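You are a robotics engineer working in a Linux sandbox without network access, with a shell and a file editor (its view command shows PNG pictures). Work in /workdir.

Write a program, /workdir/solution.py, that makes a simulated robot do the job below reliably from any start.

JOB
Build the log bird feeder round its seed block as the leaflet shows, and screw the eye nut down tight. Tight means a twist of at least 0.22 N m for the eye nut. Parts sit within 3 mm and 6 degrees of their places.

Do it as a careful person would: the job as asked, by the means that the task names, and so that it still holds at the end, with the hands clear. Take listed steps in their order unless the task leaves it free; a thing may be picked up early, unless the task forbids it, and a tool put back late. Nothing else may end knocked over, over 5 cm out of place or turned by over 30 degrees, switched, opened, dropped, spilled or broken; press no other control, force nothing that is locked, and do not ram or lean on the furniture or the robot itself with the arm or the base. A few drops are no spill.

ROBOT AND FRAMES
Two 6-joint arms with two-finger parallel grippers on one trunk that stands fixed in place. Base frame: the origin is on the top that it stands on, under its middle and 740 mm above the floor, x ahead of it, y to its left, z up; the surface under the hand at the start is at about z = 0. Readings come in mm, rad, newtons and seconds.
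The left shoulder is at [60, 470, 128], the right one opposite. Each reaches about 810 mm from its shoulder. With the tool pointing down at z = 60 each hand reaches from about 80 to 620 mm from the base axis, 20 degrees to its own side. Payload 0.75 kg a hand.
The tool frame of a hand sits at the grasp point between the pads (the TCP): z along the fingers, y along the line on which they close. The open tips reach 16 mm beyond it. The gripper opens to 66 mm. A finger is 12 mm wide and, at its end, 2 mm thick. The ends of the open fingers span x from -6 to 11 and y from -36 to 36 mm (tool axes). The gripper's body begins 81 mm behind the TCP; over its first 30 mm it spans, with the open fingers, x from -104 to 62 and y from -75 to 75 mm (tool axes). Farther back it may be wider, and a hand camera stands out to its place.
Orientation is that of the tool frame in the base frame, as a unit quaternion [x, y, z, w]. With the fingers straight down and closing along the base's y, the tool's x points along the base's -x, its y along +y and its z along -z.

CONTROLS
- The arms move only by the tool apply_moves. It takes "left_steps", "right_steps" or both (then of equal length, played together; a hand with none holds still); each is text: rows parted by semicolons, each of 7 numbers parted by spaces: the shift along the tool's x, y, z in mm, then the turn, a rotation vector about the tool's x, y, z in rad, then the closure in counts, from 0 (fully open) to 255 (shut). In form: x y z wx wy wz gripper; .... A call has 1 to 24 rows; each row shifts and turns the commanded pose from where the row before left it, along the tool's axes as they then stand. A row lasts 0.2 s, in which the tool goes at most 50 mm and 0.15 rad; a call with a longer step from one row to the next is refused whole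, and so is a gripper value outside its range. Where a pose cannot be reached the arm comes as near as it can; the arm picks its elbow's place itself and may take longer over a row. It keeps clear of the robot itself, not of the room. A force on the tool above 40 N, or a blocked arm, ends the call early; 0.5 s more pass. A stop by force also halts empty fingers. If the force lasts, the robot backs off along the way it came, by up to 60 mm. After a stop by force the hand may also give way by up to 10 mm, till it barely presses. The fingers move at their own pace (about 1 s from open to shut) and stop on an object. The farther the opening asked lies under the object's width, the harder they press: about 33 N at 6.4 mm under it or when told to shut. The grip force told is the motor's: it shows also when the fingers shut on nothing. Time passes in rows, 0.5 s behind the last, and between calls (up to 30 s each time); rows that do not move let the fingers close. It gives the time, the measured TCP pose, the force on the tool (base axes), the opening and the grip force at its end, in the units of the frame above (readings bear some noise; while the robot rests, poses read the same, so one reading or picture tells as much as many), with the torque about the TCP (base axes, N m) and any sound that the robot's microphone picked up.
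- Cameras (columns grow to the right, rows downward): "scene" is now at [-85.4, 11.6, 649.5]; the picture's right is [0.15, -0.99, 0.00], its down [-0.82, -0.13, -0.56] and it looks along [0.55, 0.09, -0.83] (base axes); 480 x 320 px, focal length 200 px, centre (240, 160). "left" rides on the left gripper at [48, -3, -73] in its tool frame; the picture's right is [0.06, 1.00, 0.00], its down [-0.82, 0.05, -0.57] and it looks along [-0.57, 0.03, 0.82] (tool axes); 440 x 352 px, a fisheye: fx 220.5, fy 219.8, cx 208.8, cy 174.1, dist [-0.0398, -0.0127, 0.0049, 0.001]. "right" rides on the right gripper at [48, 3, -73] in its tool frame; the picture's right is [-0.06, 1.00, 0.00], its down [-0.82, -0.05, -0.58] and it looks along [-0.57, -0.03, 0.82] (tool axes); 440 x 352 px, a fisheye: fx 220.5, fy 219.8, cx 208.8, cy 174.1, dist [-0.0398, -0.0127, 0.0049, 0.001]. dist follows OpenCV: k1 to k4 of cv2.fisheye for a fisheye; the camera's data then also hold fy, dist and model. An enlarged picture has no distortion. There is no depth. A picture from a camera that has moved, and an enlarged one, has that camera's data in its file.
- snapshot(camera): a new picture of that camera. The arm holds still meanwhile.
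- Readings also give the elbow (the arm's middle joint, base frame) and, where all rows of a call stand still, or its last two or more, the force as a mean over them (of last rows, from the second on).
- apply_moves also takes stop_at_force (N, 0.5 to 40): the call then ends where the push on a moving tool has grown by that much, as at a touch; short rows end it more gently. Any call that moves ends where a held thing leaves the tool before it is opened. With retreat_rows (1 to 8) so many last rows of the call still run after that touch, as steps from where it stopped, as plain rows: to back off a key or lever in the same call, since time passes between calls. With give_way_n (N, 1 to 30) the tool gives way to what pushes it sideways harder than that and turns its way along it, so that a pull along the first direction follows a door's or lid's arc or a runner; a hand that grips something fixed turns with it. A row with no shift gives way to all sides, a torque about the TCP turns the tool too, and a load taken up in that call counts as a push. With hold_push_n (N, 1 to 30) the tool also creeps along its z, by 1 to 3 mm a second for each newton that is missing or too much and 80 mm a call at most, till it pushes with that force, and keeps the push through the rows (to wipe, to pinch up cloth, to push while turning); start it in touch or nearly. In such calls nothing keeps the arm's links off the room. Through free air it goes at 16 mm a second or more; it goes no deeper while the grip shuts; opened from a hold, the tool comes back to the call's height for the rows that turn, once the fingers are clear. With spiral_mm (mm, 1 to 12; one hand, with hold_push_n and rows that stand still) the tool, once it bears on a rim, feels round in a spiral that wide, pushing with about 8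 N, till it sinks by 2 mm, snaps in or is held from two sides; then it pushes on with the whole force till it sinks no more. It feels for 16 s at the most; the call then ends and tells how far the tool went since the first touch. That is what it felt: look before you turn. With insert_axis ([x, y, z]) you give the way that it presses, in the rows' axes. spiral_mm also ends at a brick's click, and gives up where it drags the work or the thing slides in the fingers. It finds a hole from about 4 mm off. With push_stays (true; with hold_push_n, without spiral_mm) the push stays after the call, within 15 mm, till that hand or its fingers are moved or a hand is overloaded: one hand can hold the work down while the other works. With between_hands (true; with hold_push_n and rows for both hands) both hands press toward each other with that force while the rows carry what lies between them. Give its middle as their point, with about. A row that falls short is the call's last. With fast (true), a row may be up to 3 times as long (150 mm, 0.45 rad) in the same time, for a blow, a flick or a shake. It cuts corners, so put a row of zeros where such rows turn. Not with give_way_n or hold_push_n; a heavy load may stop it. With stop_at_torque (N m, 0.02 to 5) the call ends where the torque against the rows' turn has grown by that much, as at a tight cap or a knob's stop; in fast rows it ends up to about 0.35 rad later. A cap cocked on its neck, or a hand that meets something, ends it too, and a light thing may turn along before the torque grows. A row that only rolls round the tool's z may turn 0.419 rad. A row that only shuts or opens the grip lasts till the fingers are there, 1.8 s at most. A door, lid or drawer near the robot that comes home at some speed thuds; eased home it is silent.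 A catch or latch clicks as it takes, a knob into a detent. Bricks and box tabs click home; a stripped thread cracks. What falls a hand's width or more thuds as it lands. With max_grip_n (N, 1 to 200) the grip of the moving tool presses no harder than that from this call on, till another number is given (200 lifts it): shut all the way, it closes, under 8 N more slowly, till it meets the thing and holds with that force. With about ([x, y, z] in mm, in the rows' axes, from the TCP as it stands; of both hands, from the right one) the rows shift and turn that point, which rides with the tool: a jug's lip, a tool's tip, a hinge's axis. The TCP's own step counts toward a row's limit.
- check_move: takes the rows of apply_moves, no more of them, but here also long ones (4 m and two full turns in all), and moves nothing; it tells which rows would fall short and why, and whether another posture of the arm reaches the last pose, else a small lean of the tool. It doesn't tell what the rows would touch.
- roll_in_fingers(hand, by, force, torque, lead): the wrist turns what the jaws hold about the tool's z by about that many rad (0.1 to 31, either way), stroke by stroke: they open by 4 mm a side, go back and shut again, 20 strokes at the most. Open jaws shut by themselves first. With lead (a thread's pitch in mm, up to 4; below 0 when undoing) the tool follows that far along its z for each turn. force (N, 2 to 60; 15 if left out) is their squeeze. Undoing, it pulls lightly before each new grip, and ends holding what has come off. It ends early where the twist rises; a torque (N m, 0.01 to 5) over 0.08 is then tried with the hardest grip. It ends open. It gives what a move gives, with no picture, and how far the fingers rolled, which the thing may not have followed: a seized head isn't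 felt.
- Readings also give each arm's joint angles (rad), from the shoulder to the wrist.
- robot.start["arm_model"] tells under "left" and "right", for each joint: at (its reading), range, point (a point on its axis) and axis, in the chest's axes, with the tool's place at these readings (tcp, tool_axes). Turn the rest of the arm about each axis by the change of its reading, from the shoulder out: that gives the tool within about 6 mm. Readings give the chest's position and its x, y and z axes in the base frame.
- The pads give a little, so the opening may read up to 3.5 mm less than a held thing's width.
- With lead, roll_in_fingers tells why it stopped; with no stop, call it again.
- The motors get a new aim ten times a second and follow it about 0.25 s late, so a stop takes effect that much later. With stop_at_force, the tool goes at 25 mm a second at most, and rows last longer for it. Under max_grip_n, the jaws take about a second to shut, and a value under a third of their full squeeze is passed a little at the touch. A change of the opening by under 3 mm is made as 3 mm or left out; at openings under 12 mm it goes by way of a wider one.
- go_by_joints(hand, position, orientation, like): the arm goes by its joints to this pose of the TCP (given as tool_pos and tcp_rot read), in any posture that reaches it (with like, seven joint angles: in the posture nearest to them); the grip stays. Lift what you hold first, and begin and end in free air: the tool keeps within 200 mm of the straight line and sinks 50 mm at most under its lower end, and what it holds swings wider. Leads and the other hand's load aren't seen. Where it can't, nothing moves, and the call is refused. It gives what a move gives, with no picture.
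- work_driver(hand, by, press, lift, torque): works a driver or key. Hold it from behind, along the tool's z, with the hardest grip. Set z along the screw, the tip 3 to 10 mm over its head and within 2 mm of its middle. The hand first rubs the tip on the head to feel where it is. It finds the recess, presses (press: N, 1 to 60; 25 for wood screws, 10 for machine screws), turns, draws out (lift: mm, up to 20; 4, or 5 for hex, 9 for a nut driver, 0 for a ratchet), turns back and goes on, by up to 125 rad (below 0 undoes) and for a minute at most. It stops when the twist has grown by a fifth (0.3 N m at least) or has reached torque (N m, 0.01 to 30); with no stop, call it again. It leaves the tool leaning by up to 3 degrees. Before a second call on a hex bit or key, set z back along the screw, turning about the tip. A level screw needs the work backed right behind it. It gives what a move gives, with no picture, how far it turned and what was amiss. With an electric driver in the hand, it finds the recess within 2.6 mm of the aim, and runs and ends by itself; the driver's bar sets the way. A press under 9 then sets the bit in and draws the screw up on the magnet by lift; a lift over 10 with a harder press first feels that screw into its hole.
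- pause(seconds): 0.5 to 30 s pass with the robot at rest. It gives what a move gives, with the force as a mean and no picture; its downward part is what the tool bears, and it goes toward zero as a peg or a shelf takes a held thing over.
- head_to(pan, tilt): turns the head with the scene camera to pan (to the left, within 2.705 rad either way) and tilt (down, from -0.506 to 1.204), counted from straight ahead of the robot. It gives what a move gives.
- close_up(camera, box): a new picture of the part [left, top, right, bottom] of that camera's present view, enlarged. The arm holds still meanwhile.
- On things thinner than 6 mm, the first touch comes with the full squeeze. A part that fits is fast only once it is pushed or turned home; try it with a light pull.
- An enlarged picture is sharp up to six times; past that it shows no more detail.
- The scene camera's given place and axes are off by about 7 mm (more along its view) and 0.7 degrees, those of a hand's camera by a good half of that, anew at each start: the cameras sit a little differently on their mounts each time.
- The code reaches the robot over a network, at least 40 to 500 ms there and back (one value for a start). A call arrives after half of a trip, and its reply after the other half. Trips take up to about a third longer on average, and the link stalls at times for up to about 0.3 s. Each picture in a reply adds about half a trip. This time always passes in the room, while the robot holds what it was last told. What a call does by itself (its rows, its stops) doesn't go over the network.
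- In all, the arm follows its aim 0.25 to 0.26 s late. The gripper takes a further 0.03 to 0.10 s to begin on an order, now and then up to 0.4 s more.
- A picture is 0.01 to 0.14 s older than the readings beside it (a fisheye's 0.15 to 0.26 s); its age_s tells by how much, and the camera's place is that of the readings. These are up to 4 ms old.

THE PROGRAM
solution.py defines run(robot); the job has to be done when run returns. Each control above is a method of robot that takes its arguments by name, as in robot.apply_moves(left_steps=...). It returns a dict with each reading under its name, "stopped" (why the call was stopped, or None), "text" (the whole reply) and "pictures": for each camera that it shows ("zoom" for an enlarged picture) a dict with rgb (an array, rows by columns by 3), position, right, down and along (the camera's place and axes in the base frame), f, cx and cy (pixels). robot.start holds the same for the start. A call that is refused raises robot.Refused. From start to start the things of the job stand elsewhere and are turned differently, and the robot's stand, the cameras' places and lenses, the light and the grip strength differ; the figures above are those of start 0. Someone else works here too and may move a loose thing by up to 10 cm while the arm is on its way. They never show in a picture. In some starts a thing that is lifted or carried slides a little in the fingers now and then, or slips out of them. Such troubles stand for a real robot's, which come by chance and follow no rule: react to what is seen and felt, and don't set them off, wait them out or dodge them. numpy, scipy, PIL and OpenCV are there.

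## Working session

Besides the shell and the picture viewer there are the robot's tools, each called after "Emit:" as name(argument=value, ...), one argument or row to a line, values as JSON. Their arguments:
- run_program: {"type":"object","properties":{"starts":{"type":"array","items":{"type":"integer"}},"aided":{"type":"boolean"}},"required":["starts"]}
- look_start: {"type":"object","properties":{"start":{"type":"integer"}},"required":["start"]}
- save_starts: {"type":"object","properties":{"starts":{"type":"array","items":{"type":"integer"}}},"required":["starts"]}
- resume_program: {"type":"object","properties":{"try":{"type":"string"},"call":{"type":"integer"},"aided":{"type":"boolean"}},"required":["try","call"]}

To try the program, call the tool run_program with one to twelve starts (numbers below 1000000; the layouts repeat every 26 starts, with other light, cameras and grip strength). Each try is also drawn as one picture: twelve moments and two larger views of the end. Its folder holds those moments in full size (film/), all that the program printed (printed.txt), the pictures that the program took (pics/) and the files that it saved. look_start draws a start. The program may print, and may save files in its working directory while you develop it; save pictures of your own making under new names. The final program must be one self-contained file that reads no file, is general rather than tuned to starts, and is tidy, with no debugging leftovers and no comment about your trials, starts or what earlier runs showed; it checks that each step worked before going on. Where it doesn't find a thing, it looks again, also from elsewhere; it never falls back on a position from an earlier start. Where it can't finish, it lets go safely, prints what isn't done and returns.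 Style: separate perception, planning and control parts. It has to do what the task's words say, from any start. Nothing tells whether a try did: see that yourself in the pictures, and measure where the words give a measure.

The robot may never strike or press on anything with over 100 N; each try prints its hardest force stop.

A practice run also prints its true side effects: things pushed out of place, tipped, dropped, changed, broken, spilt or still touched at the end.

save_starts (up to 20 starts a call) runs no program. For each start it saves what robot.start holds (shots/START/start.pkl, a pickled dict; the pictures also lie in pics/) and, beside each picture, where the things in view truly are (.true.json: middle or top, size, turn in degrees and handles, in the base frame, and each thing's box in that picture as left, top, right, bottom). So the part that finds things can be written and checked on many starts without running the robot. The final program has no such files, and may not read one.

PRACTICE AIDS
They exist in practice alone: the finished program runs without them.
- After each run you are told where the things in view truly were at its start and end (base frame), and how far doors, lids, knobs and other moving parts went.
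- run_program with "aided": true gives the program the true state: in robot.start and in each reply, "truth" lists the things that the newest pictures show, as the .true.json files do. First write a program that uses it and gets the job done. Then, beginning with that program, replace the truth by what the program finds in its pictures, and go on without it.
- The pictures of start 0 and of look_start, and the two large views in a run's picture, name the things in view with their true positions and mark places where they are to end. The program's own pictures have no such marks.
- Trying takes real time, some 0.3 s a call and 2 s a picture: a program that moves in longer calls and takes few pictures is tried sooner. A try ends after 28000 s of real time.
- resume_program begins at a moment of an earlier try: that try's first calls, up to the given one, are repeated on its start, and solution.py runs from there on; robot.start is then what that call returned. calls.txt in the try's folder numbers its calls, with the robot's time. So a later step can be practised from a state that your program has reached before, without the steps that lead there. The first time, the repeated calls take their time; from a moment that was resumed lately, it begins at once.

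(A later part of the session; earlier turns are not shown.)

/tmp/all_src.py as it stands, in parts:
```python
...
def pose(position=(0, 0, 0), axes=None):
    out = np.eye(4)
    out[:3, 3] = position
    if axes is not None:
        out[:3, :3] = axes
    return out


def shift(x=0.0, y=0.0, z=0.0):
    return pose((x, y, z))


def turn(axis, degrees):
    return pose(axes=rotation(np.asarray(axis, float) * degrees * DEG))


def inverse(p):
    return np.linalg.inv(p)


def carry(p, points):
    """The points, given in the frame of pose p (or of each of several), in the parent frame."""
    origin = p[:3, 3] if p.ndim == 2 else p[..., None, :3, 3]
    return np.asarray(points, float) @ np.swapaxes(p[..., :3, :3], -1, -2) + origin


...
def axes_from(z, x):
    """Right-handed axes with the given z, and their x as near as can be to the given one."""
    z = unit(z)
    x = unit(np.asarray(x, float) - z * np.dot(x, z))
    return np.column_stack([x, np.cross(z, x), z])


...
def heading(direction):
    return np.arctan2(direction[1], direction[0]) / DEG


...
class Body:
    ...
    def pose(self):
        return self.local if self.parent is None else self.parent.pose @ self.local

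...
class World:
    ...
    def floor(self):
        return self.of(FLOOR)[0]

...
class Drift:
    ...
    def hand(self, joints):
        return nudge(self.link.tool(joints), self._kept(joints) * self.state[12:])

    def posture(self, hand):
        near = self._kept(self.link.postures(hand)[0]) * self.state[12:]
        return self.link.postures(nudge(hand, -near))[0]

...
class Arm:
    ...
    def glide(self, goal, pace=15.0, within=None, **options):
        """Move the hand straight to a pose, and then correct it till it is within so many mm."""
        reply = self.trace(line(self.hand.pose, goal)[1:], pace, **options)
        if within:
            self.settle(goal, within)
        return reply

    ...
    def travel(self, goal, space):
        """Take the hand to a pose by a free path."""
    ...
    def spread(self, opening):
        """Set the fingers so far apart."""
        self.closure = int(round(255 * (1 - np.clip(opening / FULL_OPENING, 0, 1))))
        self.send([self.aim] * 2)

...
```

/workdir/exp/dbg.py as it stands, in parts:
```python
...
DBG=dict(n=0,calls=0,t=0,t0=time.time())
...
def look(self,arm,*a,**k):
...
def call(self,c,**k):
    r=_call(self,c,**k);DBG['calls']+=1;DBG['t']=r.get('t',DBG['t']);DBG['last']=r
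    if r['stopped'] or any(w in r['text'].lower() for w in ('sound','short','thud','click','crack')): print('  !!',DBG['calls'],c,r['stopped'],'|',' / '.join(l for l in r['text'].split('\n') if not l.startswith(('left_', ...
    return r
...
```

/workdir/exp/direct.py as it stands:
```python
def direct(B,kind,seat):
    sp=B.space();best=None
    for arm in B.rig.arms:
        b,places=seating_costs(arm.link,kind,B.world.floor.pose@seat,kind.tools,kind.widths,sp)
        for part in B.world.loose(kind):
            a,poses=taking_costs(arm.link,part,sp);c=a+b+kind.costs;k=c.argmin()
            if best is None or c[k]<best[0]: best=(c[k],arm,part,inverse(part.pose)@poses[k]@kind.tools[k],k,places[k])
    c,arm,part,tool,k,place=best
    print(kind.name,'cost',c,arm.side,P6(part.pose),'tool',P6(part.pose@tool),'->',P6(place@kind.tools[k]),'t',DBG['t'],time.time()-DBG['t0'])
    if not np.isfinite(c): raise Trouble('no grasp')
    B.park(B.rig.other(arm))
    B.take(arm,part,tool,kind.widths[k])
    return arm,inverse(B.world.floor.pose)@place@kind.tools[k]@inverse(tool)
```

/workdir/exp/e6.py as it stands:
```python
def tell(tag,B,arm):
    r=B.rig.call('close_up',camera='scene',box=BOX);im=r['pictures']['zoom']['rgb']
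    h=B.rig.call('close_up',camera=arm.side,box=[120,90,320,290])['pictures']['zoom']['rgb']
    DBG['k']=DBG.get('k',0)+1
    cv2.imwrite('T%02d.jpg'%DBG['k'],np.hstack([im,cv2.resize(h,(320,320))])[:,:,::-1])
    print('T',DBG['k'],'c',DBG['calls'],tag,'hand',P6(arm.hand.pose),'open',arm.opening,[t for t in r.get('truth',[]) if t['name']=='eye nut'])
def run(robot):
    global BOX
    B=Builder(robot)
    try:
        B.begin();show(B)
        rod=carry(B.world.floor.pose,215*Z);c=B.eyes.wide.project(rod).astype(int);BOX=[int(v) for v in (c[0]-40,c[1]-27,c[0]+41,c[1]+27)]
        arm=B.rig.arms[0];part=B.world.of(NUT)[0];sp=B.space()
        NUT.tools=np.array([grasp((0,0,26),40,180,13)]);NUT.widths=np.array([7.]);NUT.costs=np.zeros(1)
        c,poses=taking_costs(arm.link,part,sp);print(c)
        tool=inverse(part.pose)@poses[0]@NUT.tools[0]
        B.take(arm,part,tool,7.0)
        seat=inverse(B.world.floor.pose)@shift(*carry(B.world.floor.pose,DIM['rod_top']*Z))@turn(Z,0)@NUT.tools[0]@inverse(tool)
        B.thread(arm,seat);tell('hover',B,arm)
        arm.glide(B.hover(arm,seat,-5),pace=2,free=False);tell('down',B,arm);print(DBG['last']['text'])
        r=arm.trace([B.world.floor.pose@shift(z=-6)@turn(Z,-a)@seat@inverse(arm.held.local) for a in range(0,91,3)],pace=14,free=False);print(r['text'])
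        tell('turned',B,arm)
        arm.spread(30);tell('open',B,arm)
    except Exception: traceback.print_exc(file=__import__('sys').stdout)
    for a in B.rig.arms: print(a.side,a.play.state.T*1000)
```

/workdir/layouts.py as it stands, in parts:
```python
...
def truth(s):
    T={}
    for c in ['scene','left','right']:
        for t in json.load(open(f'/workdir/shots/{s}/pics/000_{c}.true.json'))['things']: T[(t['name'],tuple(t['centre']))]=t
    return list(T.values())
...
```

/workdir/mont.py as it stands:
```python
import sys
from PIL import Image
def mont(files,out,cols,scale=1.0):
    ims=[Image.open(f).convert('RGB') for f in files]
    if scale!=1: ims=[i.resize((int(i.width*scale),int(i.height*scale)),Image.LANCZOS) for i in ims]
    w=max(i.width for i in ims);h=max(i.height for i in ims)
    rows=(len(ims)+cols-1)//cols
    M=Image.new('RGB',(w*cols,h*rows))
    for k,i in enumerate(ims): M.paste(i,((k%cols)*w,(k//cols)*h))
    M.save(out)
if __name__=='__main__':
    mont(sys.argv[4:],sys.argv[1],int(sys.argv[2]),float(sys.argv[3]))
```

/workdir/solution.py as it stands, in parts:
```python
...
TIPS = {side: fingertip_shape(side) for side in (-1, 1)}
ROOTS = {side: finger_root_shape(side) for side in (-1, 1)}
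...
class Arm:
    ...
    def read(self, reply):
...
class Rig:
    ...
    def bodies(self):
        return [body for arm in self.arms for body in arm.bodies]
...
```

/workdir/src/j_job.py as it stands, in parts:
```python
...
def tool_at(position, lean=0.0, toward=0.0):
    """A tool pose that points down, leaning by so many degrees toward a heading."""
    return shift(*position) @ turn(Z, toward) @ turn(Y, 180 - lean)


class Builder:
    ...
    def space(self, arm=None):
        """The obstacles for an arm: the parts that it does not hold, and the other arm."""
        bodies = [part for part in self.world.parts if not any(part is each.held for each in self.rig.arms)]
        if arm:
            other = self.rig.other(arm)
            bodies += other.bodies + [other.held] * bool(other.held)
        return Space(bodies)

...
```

Emit:
run_program(
  starts=[1],
  aided=true,
)

```text
start 1: the program ran to its end; ended at 66 s after 37 calls; force stops 0; side effects: lf eye is still touched; picture: runs/018_start1/film.png
truly, at the start (base frame, mm): feeder floor middle [447.0, 13.0, 103.0], turned 99.0 degrees; notched log middle [598.0, -336.0, 26.0], turned 90.0 degrees; notched log middle [598.0, -184.0, 26.0], turned 90.0 degrees; notched log middle [554.0, -336.0, 26.0], turned 90.0 degrees; notched log middle [554.0, -184.0, 26.0], turned 90.0 degrees; notched log middle [510.0, -336.0, 26.0], turned 90.0 degrees; notched log middle [510.0, -184.0, 26.0], turned 90.0 degrees; notched log middle [466.0, -336.0, 26.0], turned 90.0 degrees; notched log middle [466.0, -184.0, 26.0], turned 90.0 degrees; notched log middle [422.0, -336.0, 26.0], turned 90.0 degrees; notched log middle [422.0, -184.0, 26.0], turned 90.0 degrees; seed block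 middle [591.0, 172.0, 49.0], turned 91.0 degrees; gable middle [458.0, 150.0, 46.0], turned -179.0 degrees; gable middle [458.0, 194.0, 46.0], turned -179.0 degrees; feeder roof middle [455.0, 366.0, 47.0], turned -176.0 degrees; copper collar middle [590.0, 262.0, 16.0], turned 91.0 degrees
truly, at the end (base frame, mm): feeder floor middle [447.0, 13.0, 103.0], turned 99.0 degrees; notched log middle [598.0, -336.0, 26.0], turned 90.0 degrees; notched log middle [598.0, -184.0, 26.0], turned 90.0 degrees; notched log middle [554.0, -336.0, 26.0], turned 90.0 degrees; notched log middle [554.0, -184.0, 26.0], turned 90.0 degrees; notched log middle [510.0, -336.0, 26.0], turned 90.0 degrees; notched log middle [510.0, -184.0, 26.0], turned 90.0 degrees; notched log middle [466.0, -336.0, 26.0], turned 90.0 degrees; notched log middle [466.0, -184.0, 26.0], turned 90.0 degrees; notched log middle [422.0, -336.0, 26.0], turned 90.0 degrees; notched log middle [422.0, -184.0, 26.0], turned 90.0 degrees; seed block middle [591.0, 172.0, 49.0], turned 91.0 degrees; gable middle [458.0, 150.0, 46.0], turned -179.0 degrees; gable middle [458.0, 194.0, 46.0], turned -179.0 degrees; feeder roof middle [455.0, 366.0, 47.0], turned -176.0 degrees; copper collar middle [590.0, 262.0, 16.0], turned 91.0 degrees
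log [509,-246,0,-180,0,0] | floo[445,27,0,-81,0,0] | leaf[302,45,-21,-7,0,0] | gabl[459,166,22,1,0,0] | gabl[458,211,22,1,0,0] | roof[450,383,82,94,2,-2] | seed[588,188,48,-74,0,0] | log[421,-170,26,90,1,-2] | log[598,-169,26,-91,-1,1] | log[466,-323,25,-90,0,0] | log[509,-170,26,-90,0,0] | log[511,-322,25,-90,0,2] | log[465,-170,25,-90,-1,1] | log[422,-323,25,90,0,-1] | log[555,-322,25,-90,0,1] | log[553,-169,26,-90,0,3] | log[599,-322,25,-90,0,1] | coll[581,276,20,-121,2,-178] | tray[497,297,0,-179,0,0] | eye [585,359,11,89,-1,-1]
[2.3]
  L1 c29 l share 0.81  hand [-3.5 14.3 -4.1  0.2  1.   1. ] floor [ 1.1  0.3 -0.1]
  L2 c32 l share 0.66 0.76 hand [-0.2 -0.6  1.8  0.2 -0.4 -0.2] floor [-0.2 -0.  -0. ]
  grip left 6.1 20.7
  !! 37 apply_moves None | left hand out of reach, approached as far as the arm can: row 18 (row 18: joint 5 at its end (1 is at the shoulder); short by 17.0 mm and 0.087 rad) / left joints allow a turn about the tool's z of: [0.873, -5.061]
Traceback (most recent call last):
  File "solution.py", line 1882, in run
    B.thread(arm,seat);tell('hover',B,arm)
    ~~~~~~~~^^^^^^^^^^
  File "solution.py", line 1785, in thread
    self.approach(arm, self.hover(arm, seat, top + 15))
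    ~~~~~~~~~~~~~^^^^^^^^^^^^^^^^^^^^^^^^^^^^^^^^^^^^^^
  File "solution.py", line 1725, in approach
    arm.travel(station, self.space(arm))
    ~~~~~~~~~~^^^^^^^^^^^^^^^^^^^^^^^^^^
  File "solution.py", line 1498, in travel
    self.follow(np.vstack([np.linspace(a, b, 20)[1:] for a, b in zip(corners, corners[1:])]), 25.0 if self.held else 35.0)
    ~~~~~~~~~~~^^^^^^^^^^^^^^^^^^^^^^^^^^^^^^^^^^^^^^^^^^^^^^^^^^^^^^^^^^^^^^^^^^^^^^^^^^^^^^^^^^^^^^^^^^^^^^^^^^^^^^^^^^^
  File "solution.py", line 1844, in follow
    try: return _follow(self,p,*a,**k)
                ~~~~~~~^^^^^^^^^^^^^^^
  File "solution.py", line 1466, in follow
    raise Trouble(f'the {self.side} arm has fallen short')
<run_path>.Trouble: the left arm has fallen short
left [[ -0.2 -23.   -7.    7.8  -0.3   1.1]
 [  2.4  16.3   5.9   2.5   1.9   2.5]]
right [[  0.  -12.   -2.    0.   -3.    0. ]
 [  2.5  14.    6.    2.5   2.5   3. ]]
```

```bash
cd /workdir && cat >> exp/dbg.py <<'E'
import io,zlib,base64
def _names():
    d={}
    for k,v in list(globals().items()):
        if isinstance(v,(type,Kind,Shape)) and getattr(v,'__module__',__name__)==__name__: d[k]=v
        if isinstance(v,Kind): d[k+'.shape']=v.shape
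    for s in (-1,1): d[f'TIPS{s}']=TIPS[s];d[f'ROOTS{s}']=ROOTS[s]
    return d
def checkpoint(B,extra=None):
    ids={id(v):k for k,v in _names().items()};ids[id(B.rig.robot)]='robot'
    for b in [*B.world.parts,*B.rig.bodies()]:
        if b.stamp is not None: ids[id(b.stamp)]='none'
    for a in ('rgb','smooth','colour'):
        if getattr(B.eyes.wide,a) is not None: ids[id(getattr(B.eyes.wide,a))]='none'
    class P(pickle.Pickler):
        def persistent_id(s,o): return ids.get(id(o))
    f=io.BytesIO();P(f).dump((B,extra,{k:DBG[k] for k in ('n','calls','t')}));open('cp_%d.bin'%DBG['calls'],'wb').write(zlib.compress(f.getvalue()))
    print('CP',DBG['calls'],'t',round(DBG['t']),'real',round(time.time()-DBG['t0']))
def restore(robot,blob=None):
    names=_names();names['robot']=robot;names['none']=None
    class U(pickle.Unpickler):
        def persistent_load(s,k): return names[k]
    B,extra,d=U(io.BytesIO(zlib.decompress(blob or base64.b64decode(CHECKPOINT)))).load();DBG.update(d)
    return B,extra
E
cat > build.py <<'E'
"""build.py [test files | checkpoint.bin]: concatenate src (and test files that override run) into solution.py"""
import glob,sys,base64
src=''.join(open(f).read() for f in sorted(glob.glob('/workdir/src/*.py')))
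for f in sys.argv[1:]: src+='\n\n'+(open(f).read() if f.endswith('.py') else 'CHECKPOINT=%r\n'%base64.b64encode(open(f,'rb').read()))
open('/workdir/solution.py','w').write(src.rstrip()+'\n')
compile(src,'solution.py','exec')
E
sed -i 's/@turn(Z,0)@NUT/@turn(Z,178)@NUT/; s/^        B.thread(arm,seat);tell(.hover.,B,arm)/        checkpoint(B,seat);B.thread(arm,seat);tell("hover",B,arm);checkpoint(B,(seat,BOX))/; s/arm.spread(30);tell(.open.,B,arm)/checkpoint(B,(seat,BOX));arm.spread(30);tell("open",B,arm);checkpoint(B,(seat,BOX))/' exp/e6.py && python3 build.py exp/dbg.py exp/direct.py exp/e6.py
```

```text
(no output)
```

Emit:
run_program(
  starts=[1],
  aided=true,
)

```text
start 1: the program ran to its end; ended at 101 s after 63 calls; force stops 0; side effects: none; picture: runs/019_start1/film.png
truly, at the start (base frame, mm): feeder floor middle [447.0, 13.0, 103.0], turned 99.0 degrees; notched log middle [598.0, -336.0, 26.0], turned 90.0 degrees; notched log middle [598.0, -184.0, 26.0], turned 90.0 degrees; notched log middle [554.0, -336.0, 26.0], turned 90.0 degrees; notched log middle [554.0, -184.0, 26.0], turned 90.0 degrees; notched log middle [510.0, -336.0, 26.0], turned 90.0 degrees; notched log middle [510.0, -184.0, 26.0], turned 90.0 degrees; notched log middle [466.0, -336.0, 26.0], turned 90.0 degrees; notched log middle [466.0, -184.0, 26.0], turned 90.0 degrees; notched log middle [422.0, -336.0, 26.0], turned 90.0 degrees; notched log middle [422.0, -184.0, 26.0], turned 90.0 degrees; seed block middle [591.0, 172.0, 49.0], turned 91.0 degrees; gable middle [458.0, 150.0, 46.0], turned -179.0 degrees; gable middle [458.0, 194.0, 46.0], turned -179.0 degrees; feeder roof middle [455.0, 366.0, 47.0], turned -176.0 degrees; copper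 collar middle [590.0, 262.0, 16.0], turned 91.0 degrees
truly, at the end (base frame, mm): feeder floor middle [447.0, 14.0, 103.0], turned 97.0 degrees; notched log middle [598.0, -336.0, 26.0], turned 90.0 degrees; notched log middle [598.0, -184.0, 26.0], turned 90.0 degrees; notched log middle [554.0, -336.0, 26.0], turned 90.0 degrees; notched log middle [554.0, -184.0, 26.0], turned 90.0 degrees; notched log middle [510.0, -336.0, 26.0], turned 90.0 degrees; notched log middle [510.0, -184.0, 26.0], turned 90.0 degrees; notched log middle [466.0, -336.0, 26.0], turned 90.0 degrees; notched log middle [466.0, -184.0, 26.0], turned 90.0 degrees; notched log middle [422.0, -336.0, 26.0], turned 90.0 degrees; notched log middle [422.0, -184.0, 26.0], turned 90.0 degrees; seed block middle [591.0, 172.0, 49.0], turned 91.0 degrees; gable middle [459.0, 150.0, 46.0], turned -179.0 degrees; gable middle [458.0, 194.0, 46.0], turned -179.0 degrees; feeder roof middle [455.0, 366.0, 47.0], turned -176.0 degrees; copper collar middle [590.0, 262.0, 16.0], turned 91.0 degrees
6,22,1,0,0] | gabl[458,211,22,1,0,0] | roof[451,383,82,94,2,-2] | seed[588,188,48,-5,0,0] | log[421,-170,25,-90,-1,2] | log[598,-169,26,-91,-1,1] | log[466,-323,25,-90,0,1] | log[511,-322,25,-90,0,2] | log[555,-322,25,-90,0,1] | log[423,-323,25,90,1,-2] | log[465,-170,25,-90,-1,0] | log[554,-169,25,-91,-1,1] | log[509,-170,26,-90,0,0] | log[598,-322,26,-90,0,2] | coll[586,278,11,58,0,0] | tray[497,297,0,-179,0,0] | eye [585,359,11,88,-1,-1]
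[2.3]
  L1 c29 l share 0.83  hand [-3.3 14.4 -3.5  0.1  1.   1.1] floor [ 1.2  0.3 -0.1]
  L2 c32 l share 0.70 0.86 hand [-0.9  0.   1.3  0.4 -0.4 -0.2] floor [-0.1 -0.  -0. ]
  L3 c35 l share 0.71 0.79 hand [-0.5 -0.3 -0.1  0.  -0.1 -0. ] floor [0. 0. 0.]
  grip left 5.8 19.8
CP 42 t 67 real 74
  L4 c45 l share 0.82 0.72 hand [-5.1  2.6  0.2 -0.6  0.4 -0.4] held [ 0.2 -0.1  0.7  1.2  0.1 -2.6] floor [-1.1 -0.7  0. ]
  L5 c48 l share 0.84 0.65 hand [-0.9  0.5 -2.6  0.1 -0.1  0. ] held [-0.  -0.   0.1 -0.8 -0.1  1.1] floor [-0.1  0.3  0.1]
  L6 c51 l share 0.82 0.68 hand [ 0.2 -0.5  0.8 -0.2 -0.1 -0.1] held [-0.1  0.2  0.2 -0.6  0.1  0.4] floor [-0.1  0.1  0.1]
    align [[0.5, -0.3, 4.6]]
T 1 c 53 hover hand [445.3  26.7 241.6 176.2  39.7 178.5] open 5.8 []
CP 53 t 82 real 99
T 2 c 56 down hand [444.2  26.2 235.  177.   40.1 179.5] open 5.8 []
1.77 times; it has an f, cx and cy of its own
t: 96.5
left_tool_pos: [445.9, 14.1, 236.7]
left_tcp_rot: [0.688, 0.638, -0.243, 0.244]
left_contact_force: [-15.4, 12.9, -6.2]
left_torque: [-0.24, -0.17, 0.17]
left_opening: 5.8
left_finger_force: 19.7
left_joint angles: [0.696, 0.569, 0.0, 0.866, 0.562, 1.276, -0.997]
left_elbow: [223.1, 333.8, 349.0]
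right_tool_pos: [302.2, -480.9, 286.4]
right_tcp_rot: [-0.001, 1.0, 0.001, -0.006]
right_contact_force: [-0.2, -0.6, -0.1]
right_torque: [-0.01, 0.03, 0.02]
right_opening: 65.8
right_finger_force: 0.2
right_joint angles: [-0.045, -0.358, 0.0, 1.74, 0.0, 1.773, -0.049]
right_elbow: [11.1, -468.0, 430.2]
left joints allow a turn about the tool's z of: [1.92, -4.014]
chest position: [-0.1, -0.0, 128.1]
chest axes: [[1.0, 0.0, 0.0], [0.0, 1.0, 0.0], [0.0, 0.0, 1.0]]
head pan, tilt: [0.0, 0.901]
T 3 c 60 turned hand [445.7  29.  235.   86.2  39.9 178.4] open 5.8 []
CP 60 t 96 real 117
T 4 c 63 open hand [445.7  28.9 234.4  86.4  39.9 178.6] open 29.8 []
CP 63 t 100 real 120
left [[  0.2 -22.1 -15.   -5.6  -0.6   1.4]
 [  2.9  13.9   6.9   2.1   3.5   3. ]]
right [[  0.  -12.   -2.    0.   -3.    0. ]
 [  2.5  14.    6.    2.5   2.5   3. ]]
```

```bash
cd /workdir && python3 mont.py m.png 2 1 runs/019_start1/T0*.jpg && tail -12 runs/019_start1/calls.txt | cut -c1-200
```

```text
52 83.8 s close_up
53 84.2 s close_up
54 87.5 s apply_moves
55 87.8 s close_up
56 88.2 s close_up
57 93.9 s apply_moves
58 96.5 s apply_moves
59 96.7 s close_up
60 97.1 s close_up
61 99.7 s apply_moves
62 100.0 s close_up
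63 100.3 s close_up
```

View /workdir/m.png

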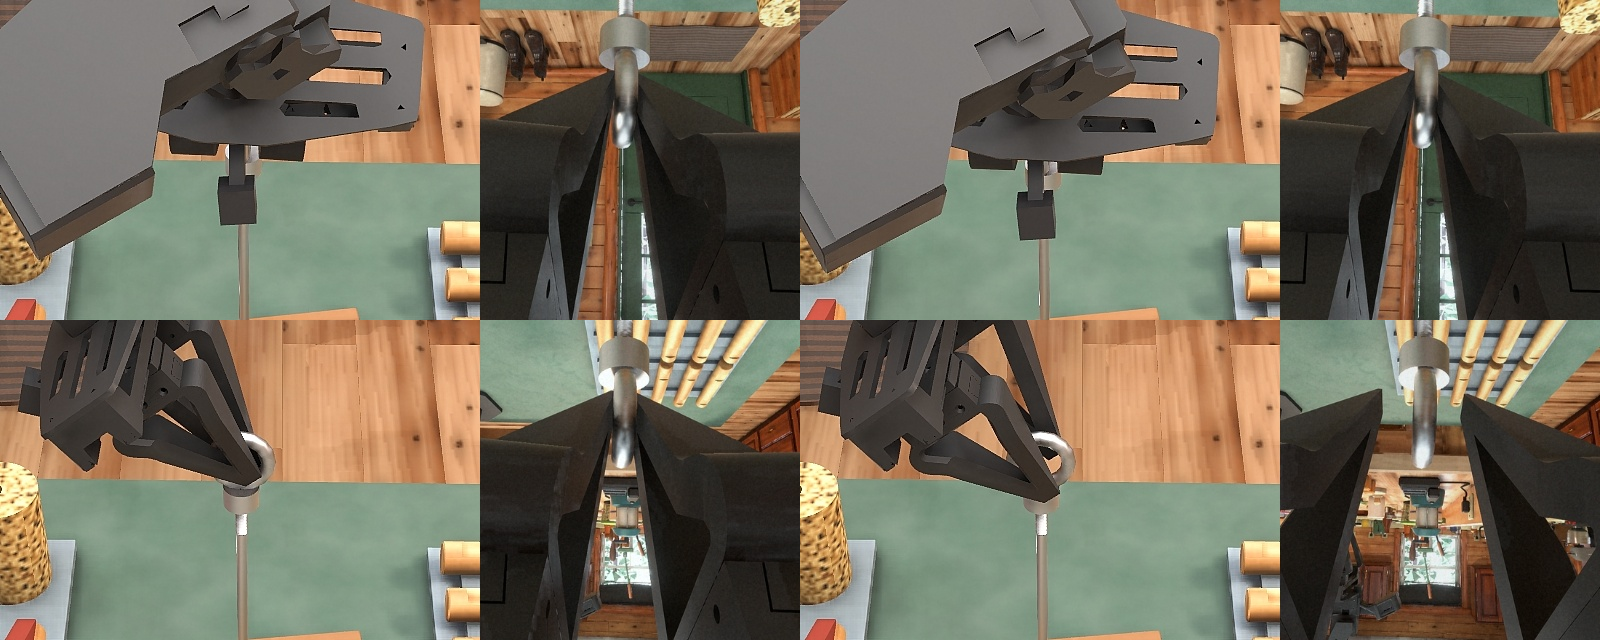

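```bash
cd /workdir && python3 - <<'E'
s=open('/workdir/exp/e6.py').read()
open('/workdir/exp/tell.py','w').write(s[:s.index('def run(')].replace(",[t for t in r.get('truth',[]) if t['name']=='eye nut']",",[t for t in DBG.get('truth',[]) if 'nut' in t['name']]").replace("    DBG['k']=","    DBG['truth']=B.rig.call('snapshot',camera=arm.side).get('truth',[]);DBG['k']="))
E
cat > exp/e7.py <<'E'
def run(robot):
    global BOX
    B,(seat,BOX)=restore(robot)
    try:
        arm=B.rig.arms[0];nut=arm.held;arm.held=None
        yaw=heading((inverse(B.world.floor.pose)@nut.pose)[:3,0])
        nut.parent,nut.local=B.world.floor,shift(z=203.5)@turn(Z,yaw)
        arm.glide(arm.hand.pose@shift(z=-35))
        def fork(back=0):
            z=tool_at((0,0,0),30,-55)[:3,2];P=carry(nut.pose,39.3*Z)
            c=[pose(P,axes_from(z,s*nut.pose[:3,0]))@shift(z=5-16-back) for s in (1,-1)]
            return min(c,key=lambda t:abs(arm.drift.posture(t)[5]*arm.link.mirror+1.3))
        arm.spread(54)
        arm.travel(fork(15),B.space(arm));B.eyes.look(arm,close=(carry(nut.pose,15*Z),35));print(arm.joints)
        arm.glide(fork(),within=0.8);tell('fork',B,arm)
        checkpoint(B,(seat,BOX))
        shut=int(255*(1-11/66));wide=int(255*(1-54/66))
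        for k in range(6):
            r=B.rig.call('apply_moves',left_steps=';'.join([f'0 0 0 0 0 0 {shut}']+[f'0 0 0 0 0 {np.pi/8} {shut}']*4),stop_at_torque=0.1)
            if k<2: tell('half',B,arm)
            r=B.rig.call('apply_moves',left_steps=';'.join([f'0 0 0 0 0 {np.pi/8} {shut}']*4),stop_at_torque=0.1);print(r['left_torque'],r['left_contact_force'])
            if k<2: tell('full',B,arm)
            r=B.rig.call('apply_moves',left_steps=';'.join([f'0 0 0 0 0 0 {wide}']+[f'0 0 0 0 0 {-np.pi/8} {wide}']*8))
            tell('back',B,arm)
    except Exception: traceback.print_exc(file=__import__('sys').stdout)
E
python3 build.py exp/dbg.py exp/tell.py exp/e7.py runs/019_start1/cp_63.bin; ls -la runs/019_start1/*.bin
```

```text
-rw-r--r-- 1 agent agent 29292 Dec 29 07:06 runs/019_start1/cp_42.bin
-rw-r--r-- 1 agent agent 29302 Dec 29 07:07 runs/019_start1/cp_53.bin
-rw-r--r-- 1 agent agent 29327 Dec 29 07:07 runs/019_start1/cp_60.bin
-rw-r--r-- 1 agent agent 29332 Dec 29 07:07 runs/019_start1/cp_63.bin
```

Emit:
resume_program(
  try="019_start1",
  call=63,
  aided=true,
)

```text
start 1: the program ran to its end; ended at 186 s after 58 calls; force stops 0; side effects: none; picture: runs/020_start1/film.png
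truly, at the start (base frame, mm): feeder floor middle [447.0, 13.0, 103.0], turned 99.0 degrees; notched log middle [598.0, -336.0, 26.0], turned 90.0 degrees; notched log middle [598.0, -184.0, 26.0], turned 90.0 degrees; notched log middle [554.0, -336.0, 26.0], turned 90.0 degrees; notched log middle [554.0, -184.0, 26.0], turned 90.0 degrees; notched log middle [510.0, -336.0, 26.0], turned 90.0 degrees; notched log middle [510.0, -184.0, 26.0], turned 90.0 degrees; notched log middle [466.0, -336.0, 26.0], turned 90.0 degrees; notched log middle [466.0, -184.0, 26.0], turned 90.0 degrees; notched log middle [422.0, -336.0, 26.0], turned 90.0 degrees; notched log middle [422.0, -184.0, 26.0], turned 90.0 degrees; seed block middle [591.0, 172.0, 49.0], turned 91.0 degrees; gable middle [458.0, 150.0, 46.0], turned -179.0 degrees; gable middle [458.0, 194.0, 46.0], turned -179.0 degrees; feeder roof middle [455.0, 366.0, 47.0], turned -176.0 degrees; copper collar middle [590.0, 262.0, 16.0], turned 91.0 degrees
truly, at the end (base frame, mm): feeder floor middle [452.0, -3.0, 103.0], turned 94.0 degrees; notched log middle [598.0, -336.0, 26.0], turned 90.0 degrees; notched log middle [598.0, -184.0, 26.0], turned 90.0 degrees; notched log middle [554.0, -336.0, 26.0], turned 90.0 degrees; notched log middle [554.0, -184.0, 26.0], turned 90.0 degrees; notched log middle [510.0, -336.0, 26.0], turned 90.0 degrees; notched log middle [510.0, -184.0, 26.0], turned 90.0 degrees; notched log middle [466.0, -336.0, 26.0], turned 90.0 degrees; notched log middle [466.0, -184.0, 26.0], turned 90.0 degrees; notched log middle [422.0, -336.0, 26.0], turned 90.0 degrees; notched log middle [422.0, -184.0, 26.0], turned 90.0 degrees; seed block middle [591.0, 172.0, 49.0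], turned 91.0 degrees; gable middle [459.0, 150.0, 46.0], turned -179.0 degrees; gable middle [458.0, 194.0, 46.0], turned -179.0 degrees; feeder roof middle [455.0, 366.0, 47.0], turned -176.0 degrees; copper collar middle [590.0, 262.0, 16.0], turned 91.0 degrees
  L7 c69 l share 0.81  hand [-0.6  0.5  0.   0.1  0.1  0.2] floor [-0.4  1.  -1.6]
[0.8 0.5 0.8 0.1 1.3 2.3]
T 1 c 73 fork hand [ 441.1   33.6  252.2 -101.4  -21.8 -158.8] open 53.8 []
CP 73 t 118 real 96
  !! 74 apply_moves stopped in row 5 (left hand): the held thing left the tool; the commanded pose is now the measured one | left joints allow a turn about the tool's z of: [3.665, -2.269] / stopped in row 5 (left hand): the held thing left the tool; the commanded pose is now the measured one
T 2 c 77 half hand [ 439.    30.7  249.8  176.6   19.4 -157. ] open 13.9 []
[0.22, 0.24, -0.04] [6.5, -7.8, 6.2]
T 3 c 81 full hand [440.8  31.6 250.9  79.1  21.7 159. ] open 11.4 []
T 4 c 85 back hand [ 440.1   31.1  250.2 -101.7  -21.6 -158.8] open 53.8 []
T 5 c 89 half hand [ 441.4   32.1  249.4  177.3   19.4 -156.8] open 10.8 []
[0.07, 0.02, 0.03] [-3.5, 5.3, -2.9]
T 6 c 93 full hand [440.2  31.8 249.6  79.1  21.7 159.2] open 10.9 []
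T 7 c 97 back hand [ 438.9   30.1  250.3 -101.9  -21.7 -158.8] open 53.6 []
[0.16, 0.06, 0.03] [2.0, -2.8, 3.0]
T 8 c 103 back hand [ 439.1   31.6  251.3 -101.5  -21.6 -159.1] open 54.2 []
[0.02, 0.2, -0.04] [-2.3, 4.8, -3.2]
T 9 c 109 back hand [ 439.6   30.5  252.  -101.7  -21.7 -158.6] open 54.4 []
[-0.08, -0.08, 0.02] [3.7, -3.1, 1.3]
T 10 c 115 back hand [ 439.7   30.4  250.4 -101.9  -21.5 -158.6] open 53.8 []
[-0.15, -0.28, 0.04] [-9.5, 10.2, -8.0]
T 11 c 121 back hand [ 438.7   30.4  250.  -101.9  -21.6 -159. ] open 54.0 []
```

```bash
cd /workdir && python3 mont.py m.png 2 1 runs/020_start1/T0[1-8].jpg
```

```text
(no output)
```

View /workdir/m.png

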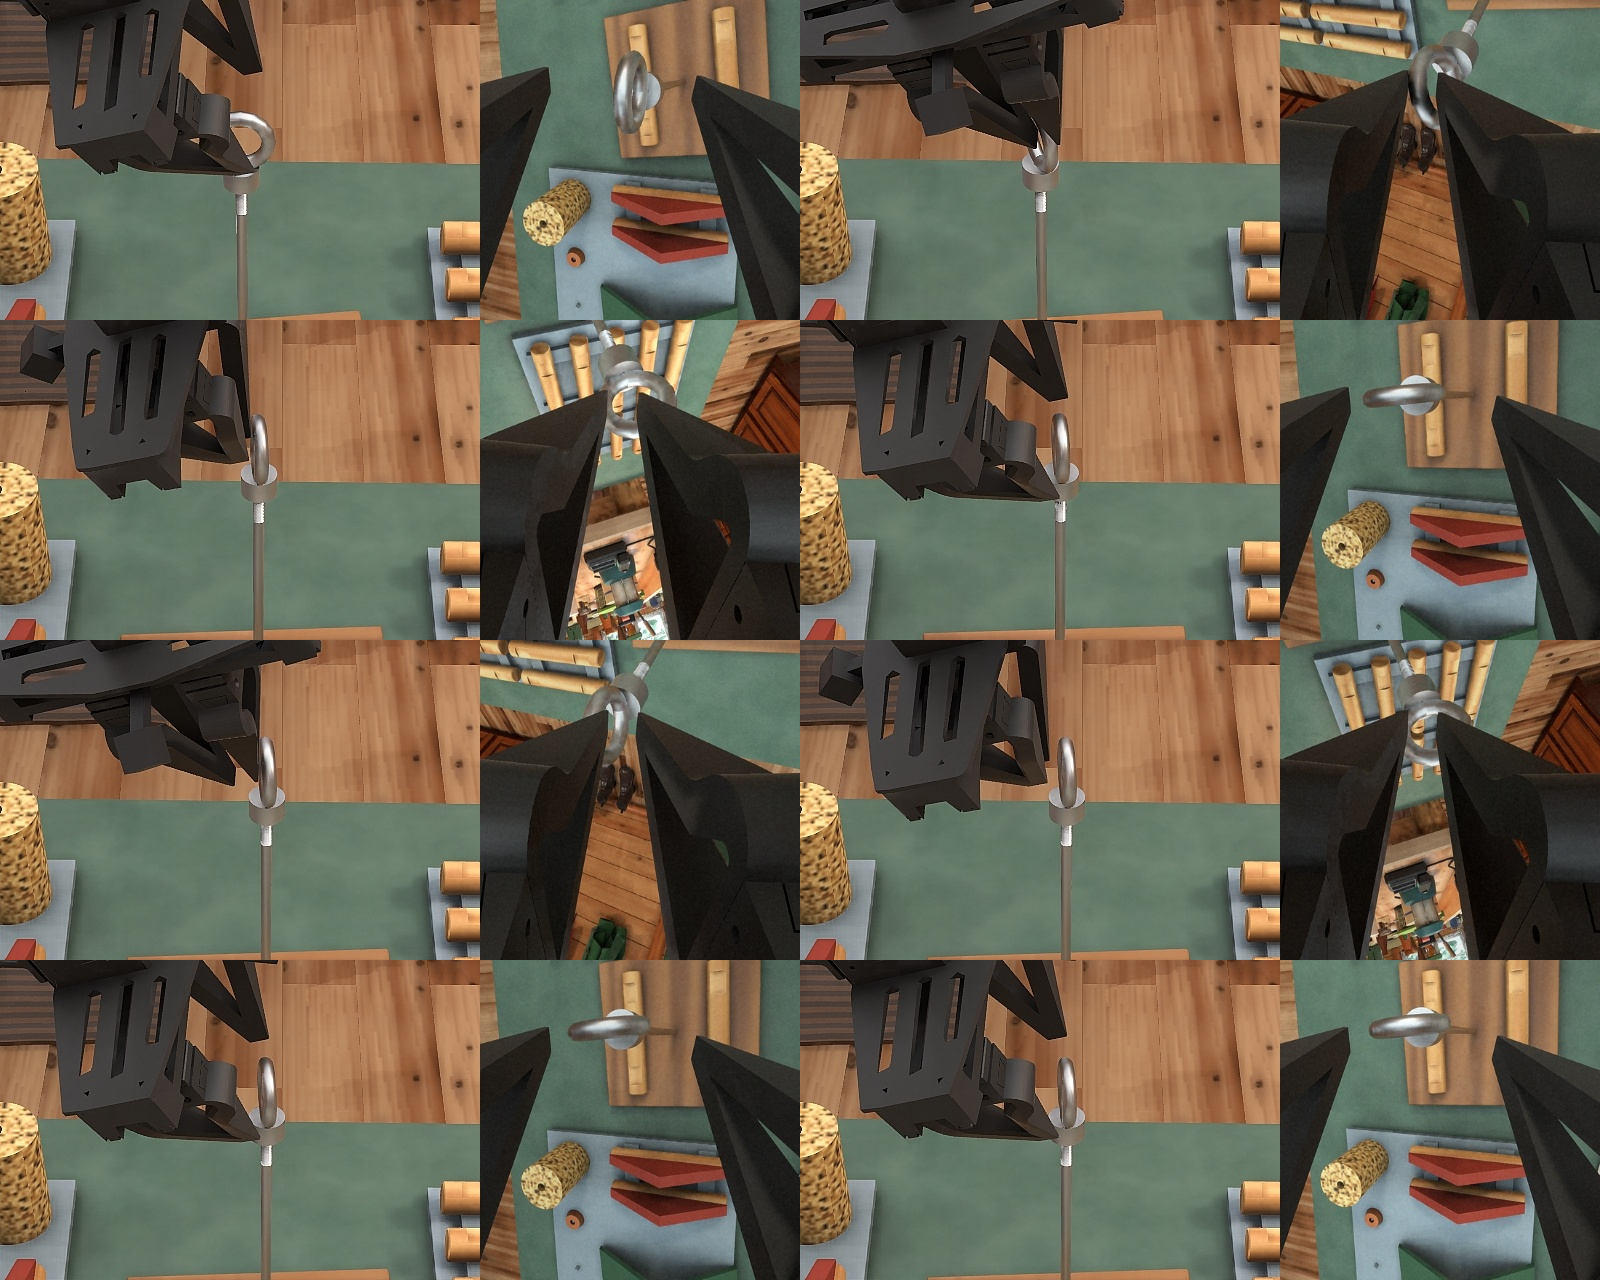

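```bash
cd /workdir
cat runs/015_start28/printed.txt | cut -c1-220 | tail -32; python3 - <<'E'
import sys;sys.path.insert(0,'/workdir')
from layouts import *
for s in range(26):
    T=truth(s)
    print(s,' | '.join(f"{t['name'][-6:]} {[int(v) for v in t['centre']]} y{t['yaw']:.0f} t{t['tilt']:.0f}" for t in T if t['name'] in('feeder floor','copper collar','eye nut','feeder roof')))
E
```

```text
  L9 c69 l share 0.79 0.83 hand [-0.2 -0.3  0.1 -0.   0.   0. ] held [-0.1  0.1 -0.  -0.1 -0.1 -0.2] floor [ 0.  0. -0.]
    align [[1.0, 1.2, 195.1]]
  L10 c72 l share 0.79 0.84 hand [-0.3 -0.2 -0.1  0.  -0.  -0.1] held [-0.   0.1 -0.1 -0.1 -0.1 -0.2] floor [-0. -0.  0.]
    align [[-0.2, -0.6, 195.5]]
  L11 c74 l share 0.77 0.90 hand [-0.2 -0.   0.1 -0.   0.  -0. ] held [ 0.3  0.   0.5 -0.   1.1 -0. ] floor [0.1 0.  0. ]
179.7 [  0.3  -1.1 232.5]
  L12 c76 l share 0.77 0.90 hand [ 0.  -0.2  0.   0.  -0.   0. ] held [ 0.1 -0.  -0.1  0.  -0.7  0. ] floor [-0.3 -0.3  0. ]
131.7 [  1.6   0.  182.3]
  L13 c78 l share 0.75 0.95 hand [-0.8 -0.1  0.   0.1  0.1 -0.1] held [-0.  -0.  -0.   0.   0.1  0. ] floor [-0.1  0.5  0.1]
71.69999999999999 [  0.5  -1.2 124.5]
  L14 c80 l share 0.72 0.96 hand [-0.5  0.1 -0.6 -0.1 -0.1 -0. ] held [ 0.1  0.   0.  -0.   0.3 -0. ] floor [ 0.  -0.2 -0.2]
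10 [ 0.3 -0.6 62.8]
  L15 c84 l share 0.68  hand [ 0.1  0.2  0.1  0.   0.  -0. ] floor [-0.4 -0.6  0. ]
    seated (np.float64(0.3550698039335833), np.float64(349.5278188507379))
log cost 10.468486568957832 left [ 420.1 -182.8   25.8   90.6   -0.1   -0.4] tool [ 417.5 -119.8   36.8   84.2   31.3  167.9] -> [381.1  58.4  45.6 172.3  31.5 168.3] t 131.1 182.93516325950623
  L16 c88 l share 0.74 0.87 hand [ 0.2 -0.2 -0.8  0.2  0.1  0.1] floor [ 0.3 -0.1  0.1]
  grip left 20.9 19.1
Traceback (most recent call last):
  File "solution.py", line 1841, in run
    if kind is LOG: B.lay(arm,seat)
                    ~~~~~^^^^^^^^^^
  File "solution.py", line 1744, in lay
    self.approach(arm, self.hover(arm, seat, 25))
    ~~~~~~~~~~~~~^^^^^^^^^^^^^^^^^^^^^^^^^^^^^^^^
  File "solution.py", line 1695, in approach
    arm.travel(station, self.space(arm))
    ~~~~~~~~~~^^^^^^^^^^^^^^^^^^^^^^^^^^
  File "solution.py", line 1467, in travel
    raise Trouble(f'no free path for the {self.side} arm')
<run_path>.Trouble: no free path for the left arm
left [  0.6 -29.1 -11.7   3.4  -1.8  -0.9] [ 2.  16.6  3.5  1.4  2.   1. ] [  9.4  -0.2  -2.8 -54.7  39.   29.7   1.1  -2.3   1.4   3.6   2.8  -1.5]
right [  0. -10.   1.   0.  -3.   0.] [ 3. 15. 10.  8.  6.  9.] [0. 0. 0. 0. 0. 0. 0. 0. 0. 0. 0. 0.]
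0  floor [445, 30, 103] y94 t0 | r roof [395, 363, 42] y25 t4 | collar [573, 250, 16] y1 t0
1  floor [447, 13, 103] y99 t0 | r roof [455, 366, 47] y-176 t3 | collar [590, 262, 16] y91 t0
2  floor [447, 12, 103] y88 t0 | r roof [412, 348, 47] y87 t1 | collar [598, 251, 16] y87 t0
3  floor [423, 61, 103] y89 t0 | r roof [347, 429, 42] y-17 t4 | collar [574, 344, 16] y38 t0
4  floor [461, 55, 103] y75 t0 | r roof [459, 398, 48] y-92 t0 | collar [614, 323, 16] y-39 t0
5  floor [421, 46, 103] y-89 t0 | r roof [393, 433, 46] y126 t1 | ye nut [566, 406, 18] y155 t101
6  floor [453, 80, 103] y83 t0 | r roof [451, 433, 48] y175 t0 | collar [598, 356, 16] y11 t0
7  floor [423, -44, 103] y90 t0 | r roof [404, 347, 45] y-112 t4 | collar [441, 198, 16] y8 t0
8  floor [490, 38, 103] y90 t0 | r roof [475, 355, 48] y88 t0 | collar [591, 301, 16] y118 t0
9  floor [419, -54, 103] y91 t0 | r roof [406, 333, 47] y-76 t1
10  floor [412, 78, 103] y88 t0 | r roof [388, 426, 48] y127 t0 | ye nut [576, 426, 15] y-60 t90
11  floor [465, 16, 103] y87 t0 | r roof [405, 392, 42] y25 t4 | collar [598, 270, 16] y90 t0
12  floor [469, 0, 103] y91 t0 | r roof [483, 341, 48] y81 t0 | collar [599, 251, 16] y81 t0
13  floor [488, 57, 103] y93 t0 | r roof [467, 384, 48] y88 t0 | collar [593, 309, 16] y88 t0
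14  floor [443, 60, 103] y101 t0 | r roof [381, 423, 45] y-127 t5
15  floor [483, 3, 103] y101 t0 | r roof [413, 394, 42] y6 t4 | collar [597, 268, 16] y86 t0
16  floor [411, 55, 103] y87 t0 | r roof [378, 431, 42] y3 t4 | collar [536, 292, 16] y50 t0
17  floor [429, 61, 103] y92 t0 | r roof [350, 385, 48] y-93 t0 | collar [555, 319, 16] y-24 t0
18  floor [464, 95, 103] y91 t0 | r roof [417, 424, 48] y-60 t0 | collar [626, 296, 16] y-112 t0
19  floor [464, -44, 103] y99 t0 | r roof [423, 321, 42] y-22 t4 | ye nut [579, 340, 18] y-76 t101
20  floor [479, -2, 103] y89 t0 | r roof [470, 342, 48] y90 t0 | collar [598, 270, 16] y90 t0
21  floor [441, 14, 103] y2 t0 | r roof [463, 367, 48] y-77 t0 | ye nut [598, 350, 33] y90 t0
22  floor [431, 57, 103] y8 t0 | r roof [388, 412, 48] y-112 t0 | collar [539, 339, 16] y-108 t0
23  floor [478, 61, 103] y90 t0 | r roof [412, 442, 43] y-105 t4 | ye nut [602, 396, 18] y-102 t101
24  floor [417, 31, 103] y-177 t0 | r roof [402, 386, 48] y-28 t0 | collar [571, 265, 16] y-57 t0
25  floor [410, 53, 103] y98 t0 | r roof [339, 419, 42] y-59 t4 | collar [540, 370, 16] y110 t0
```

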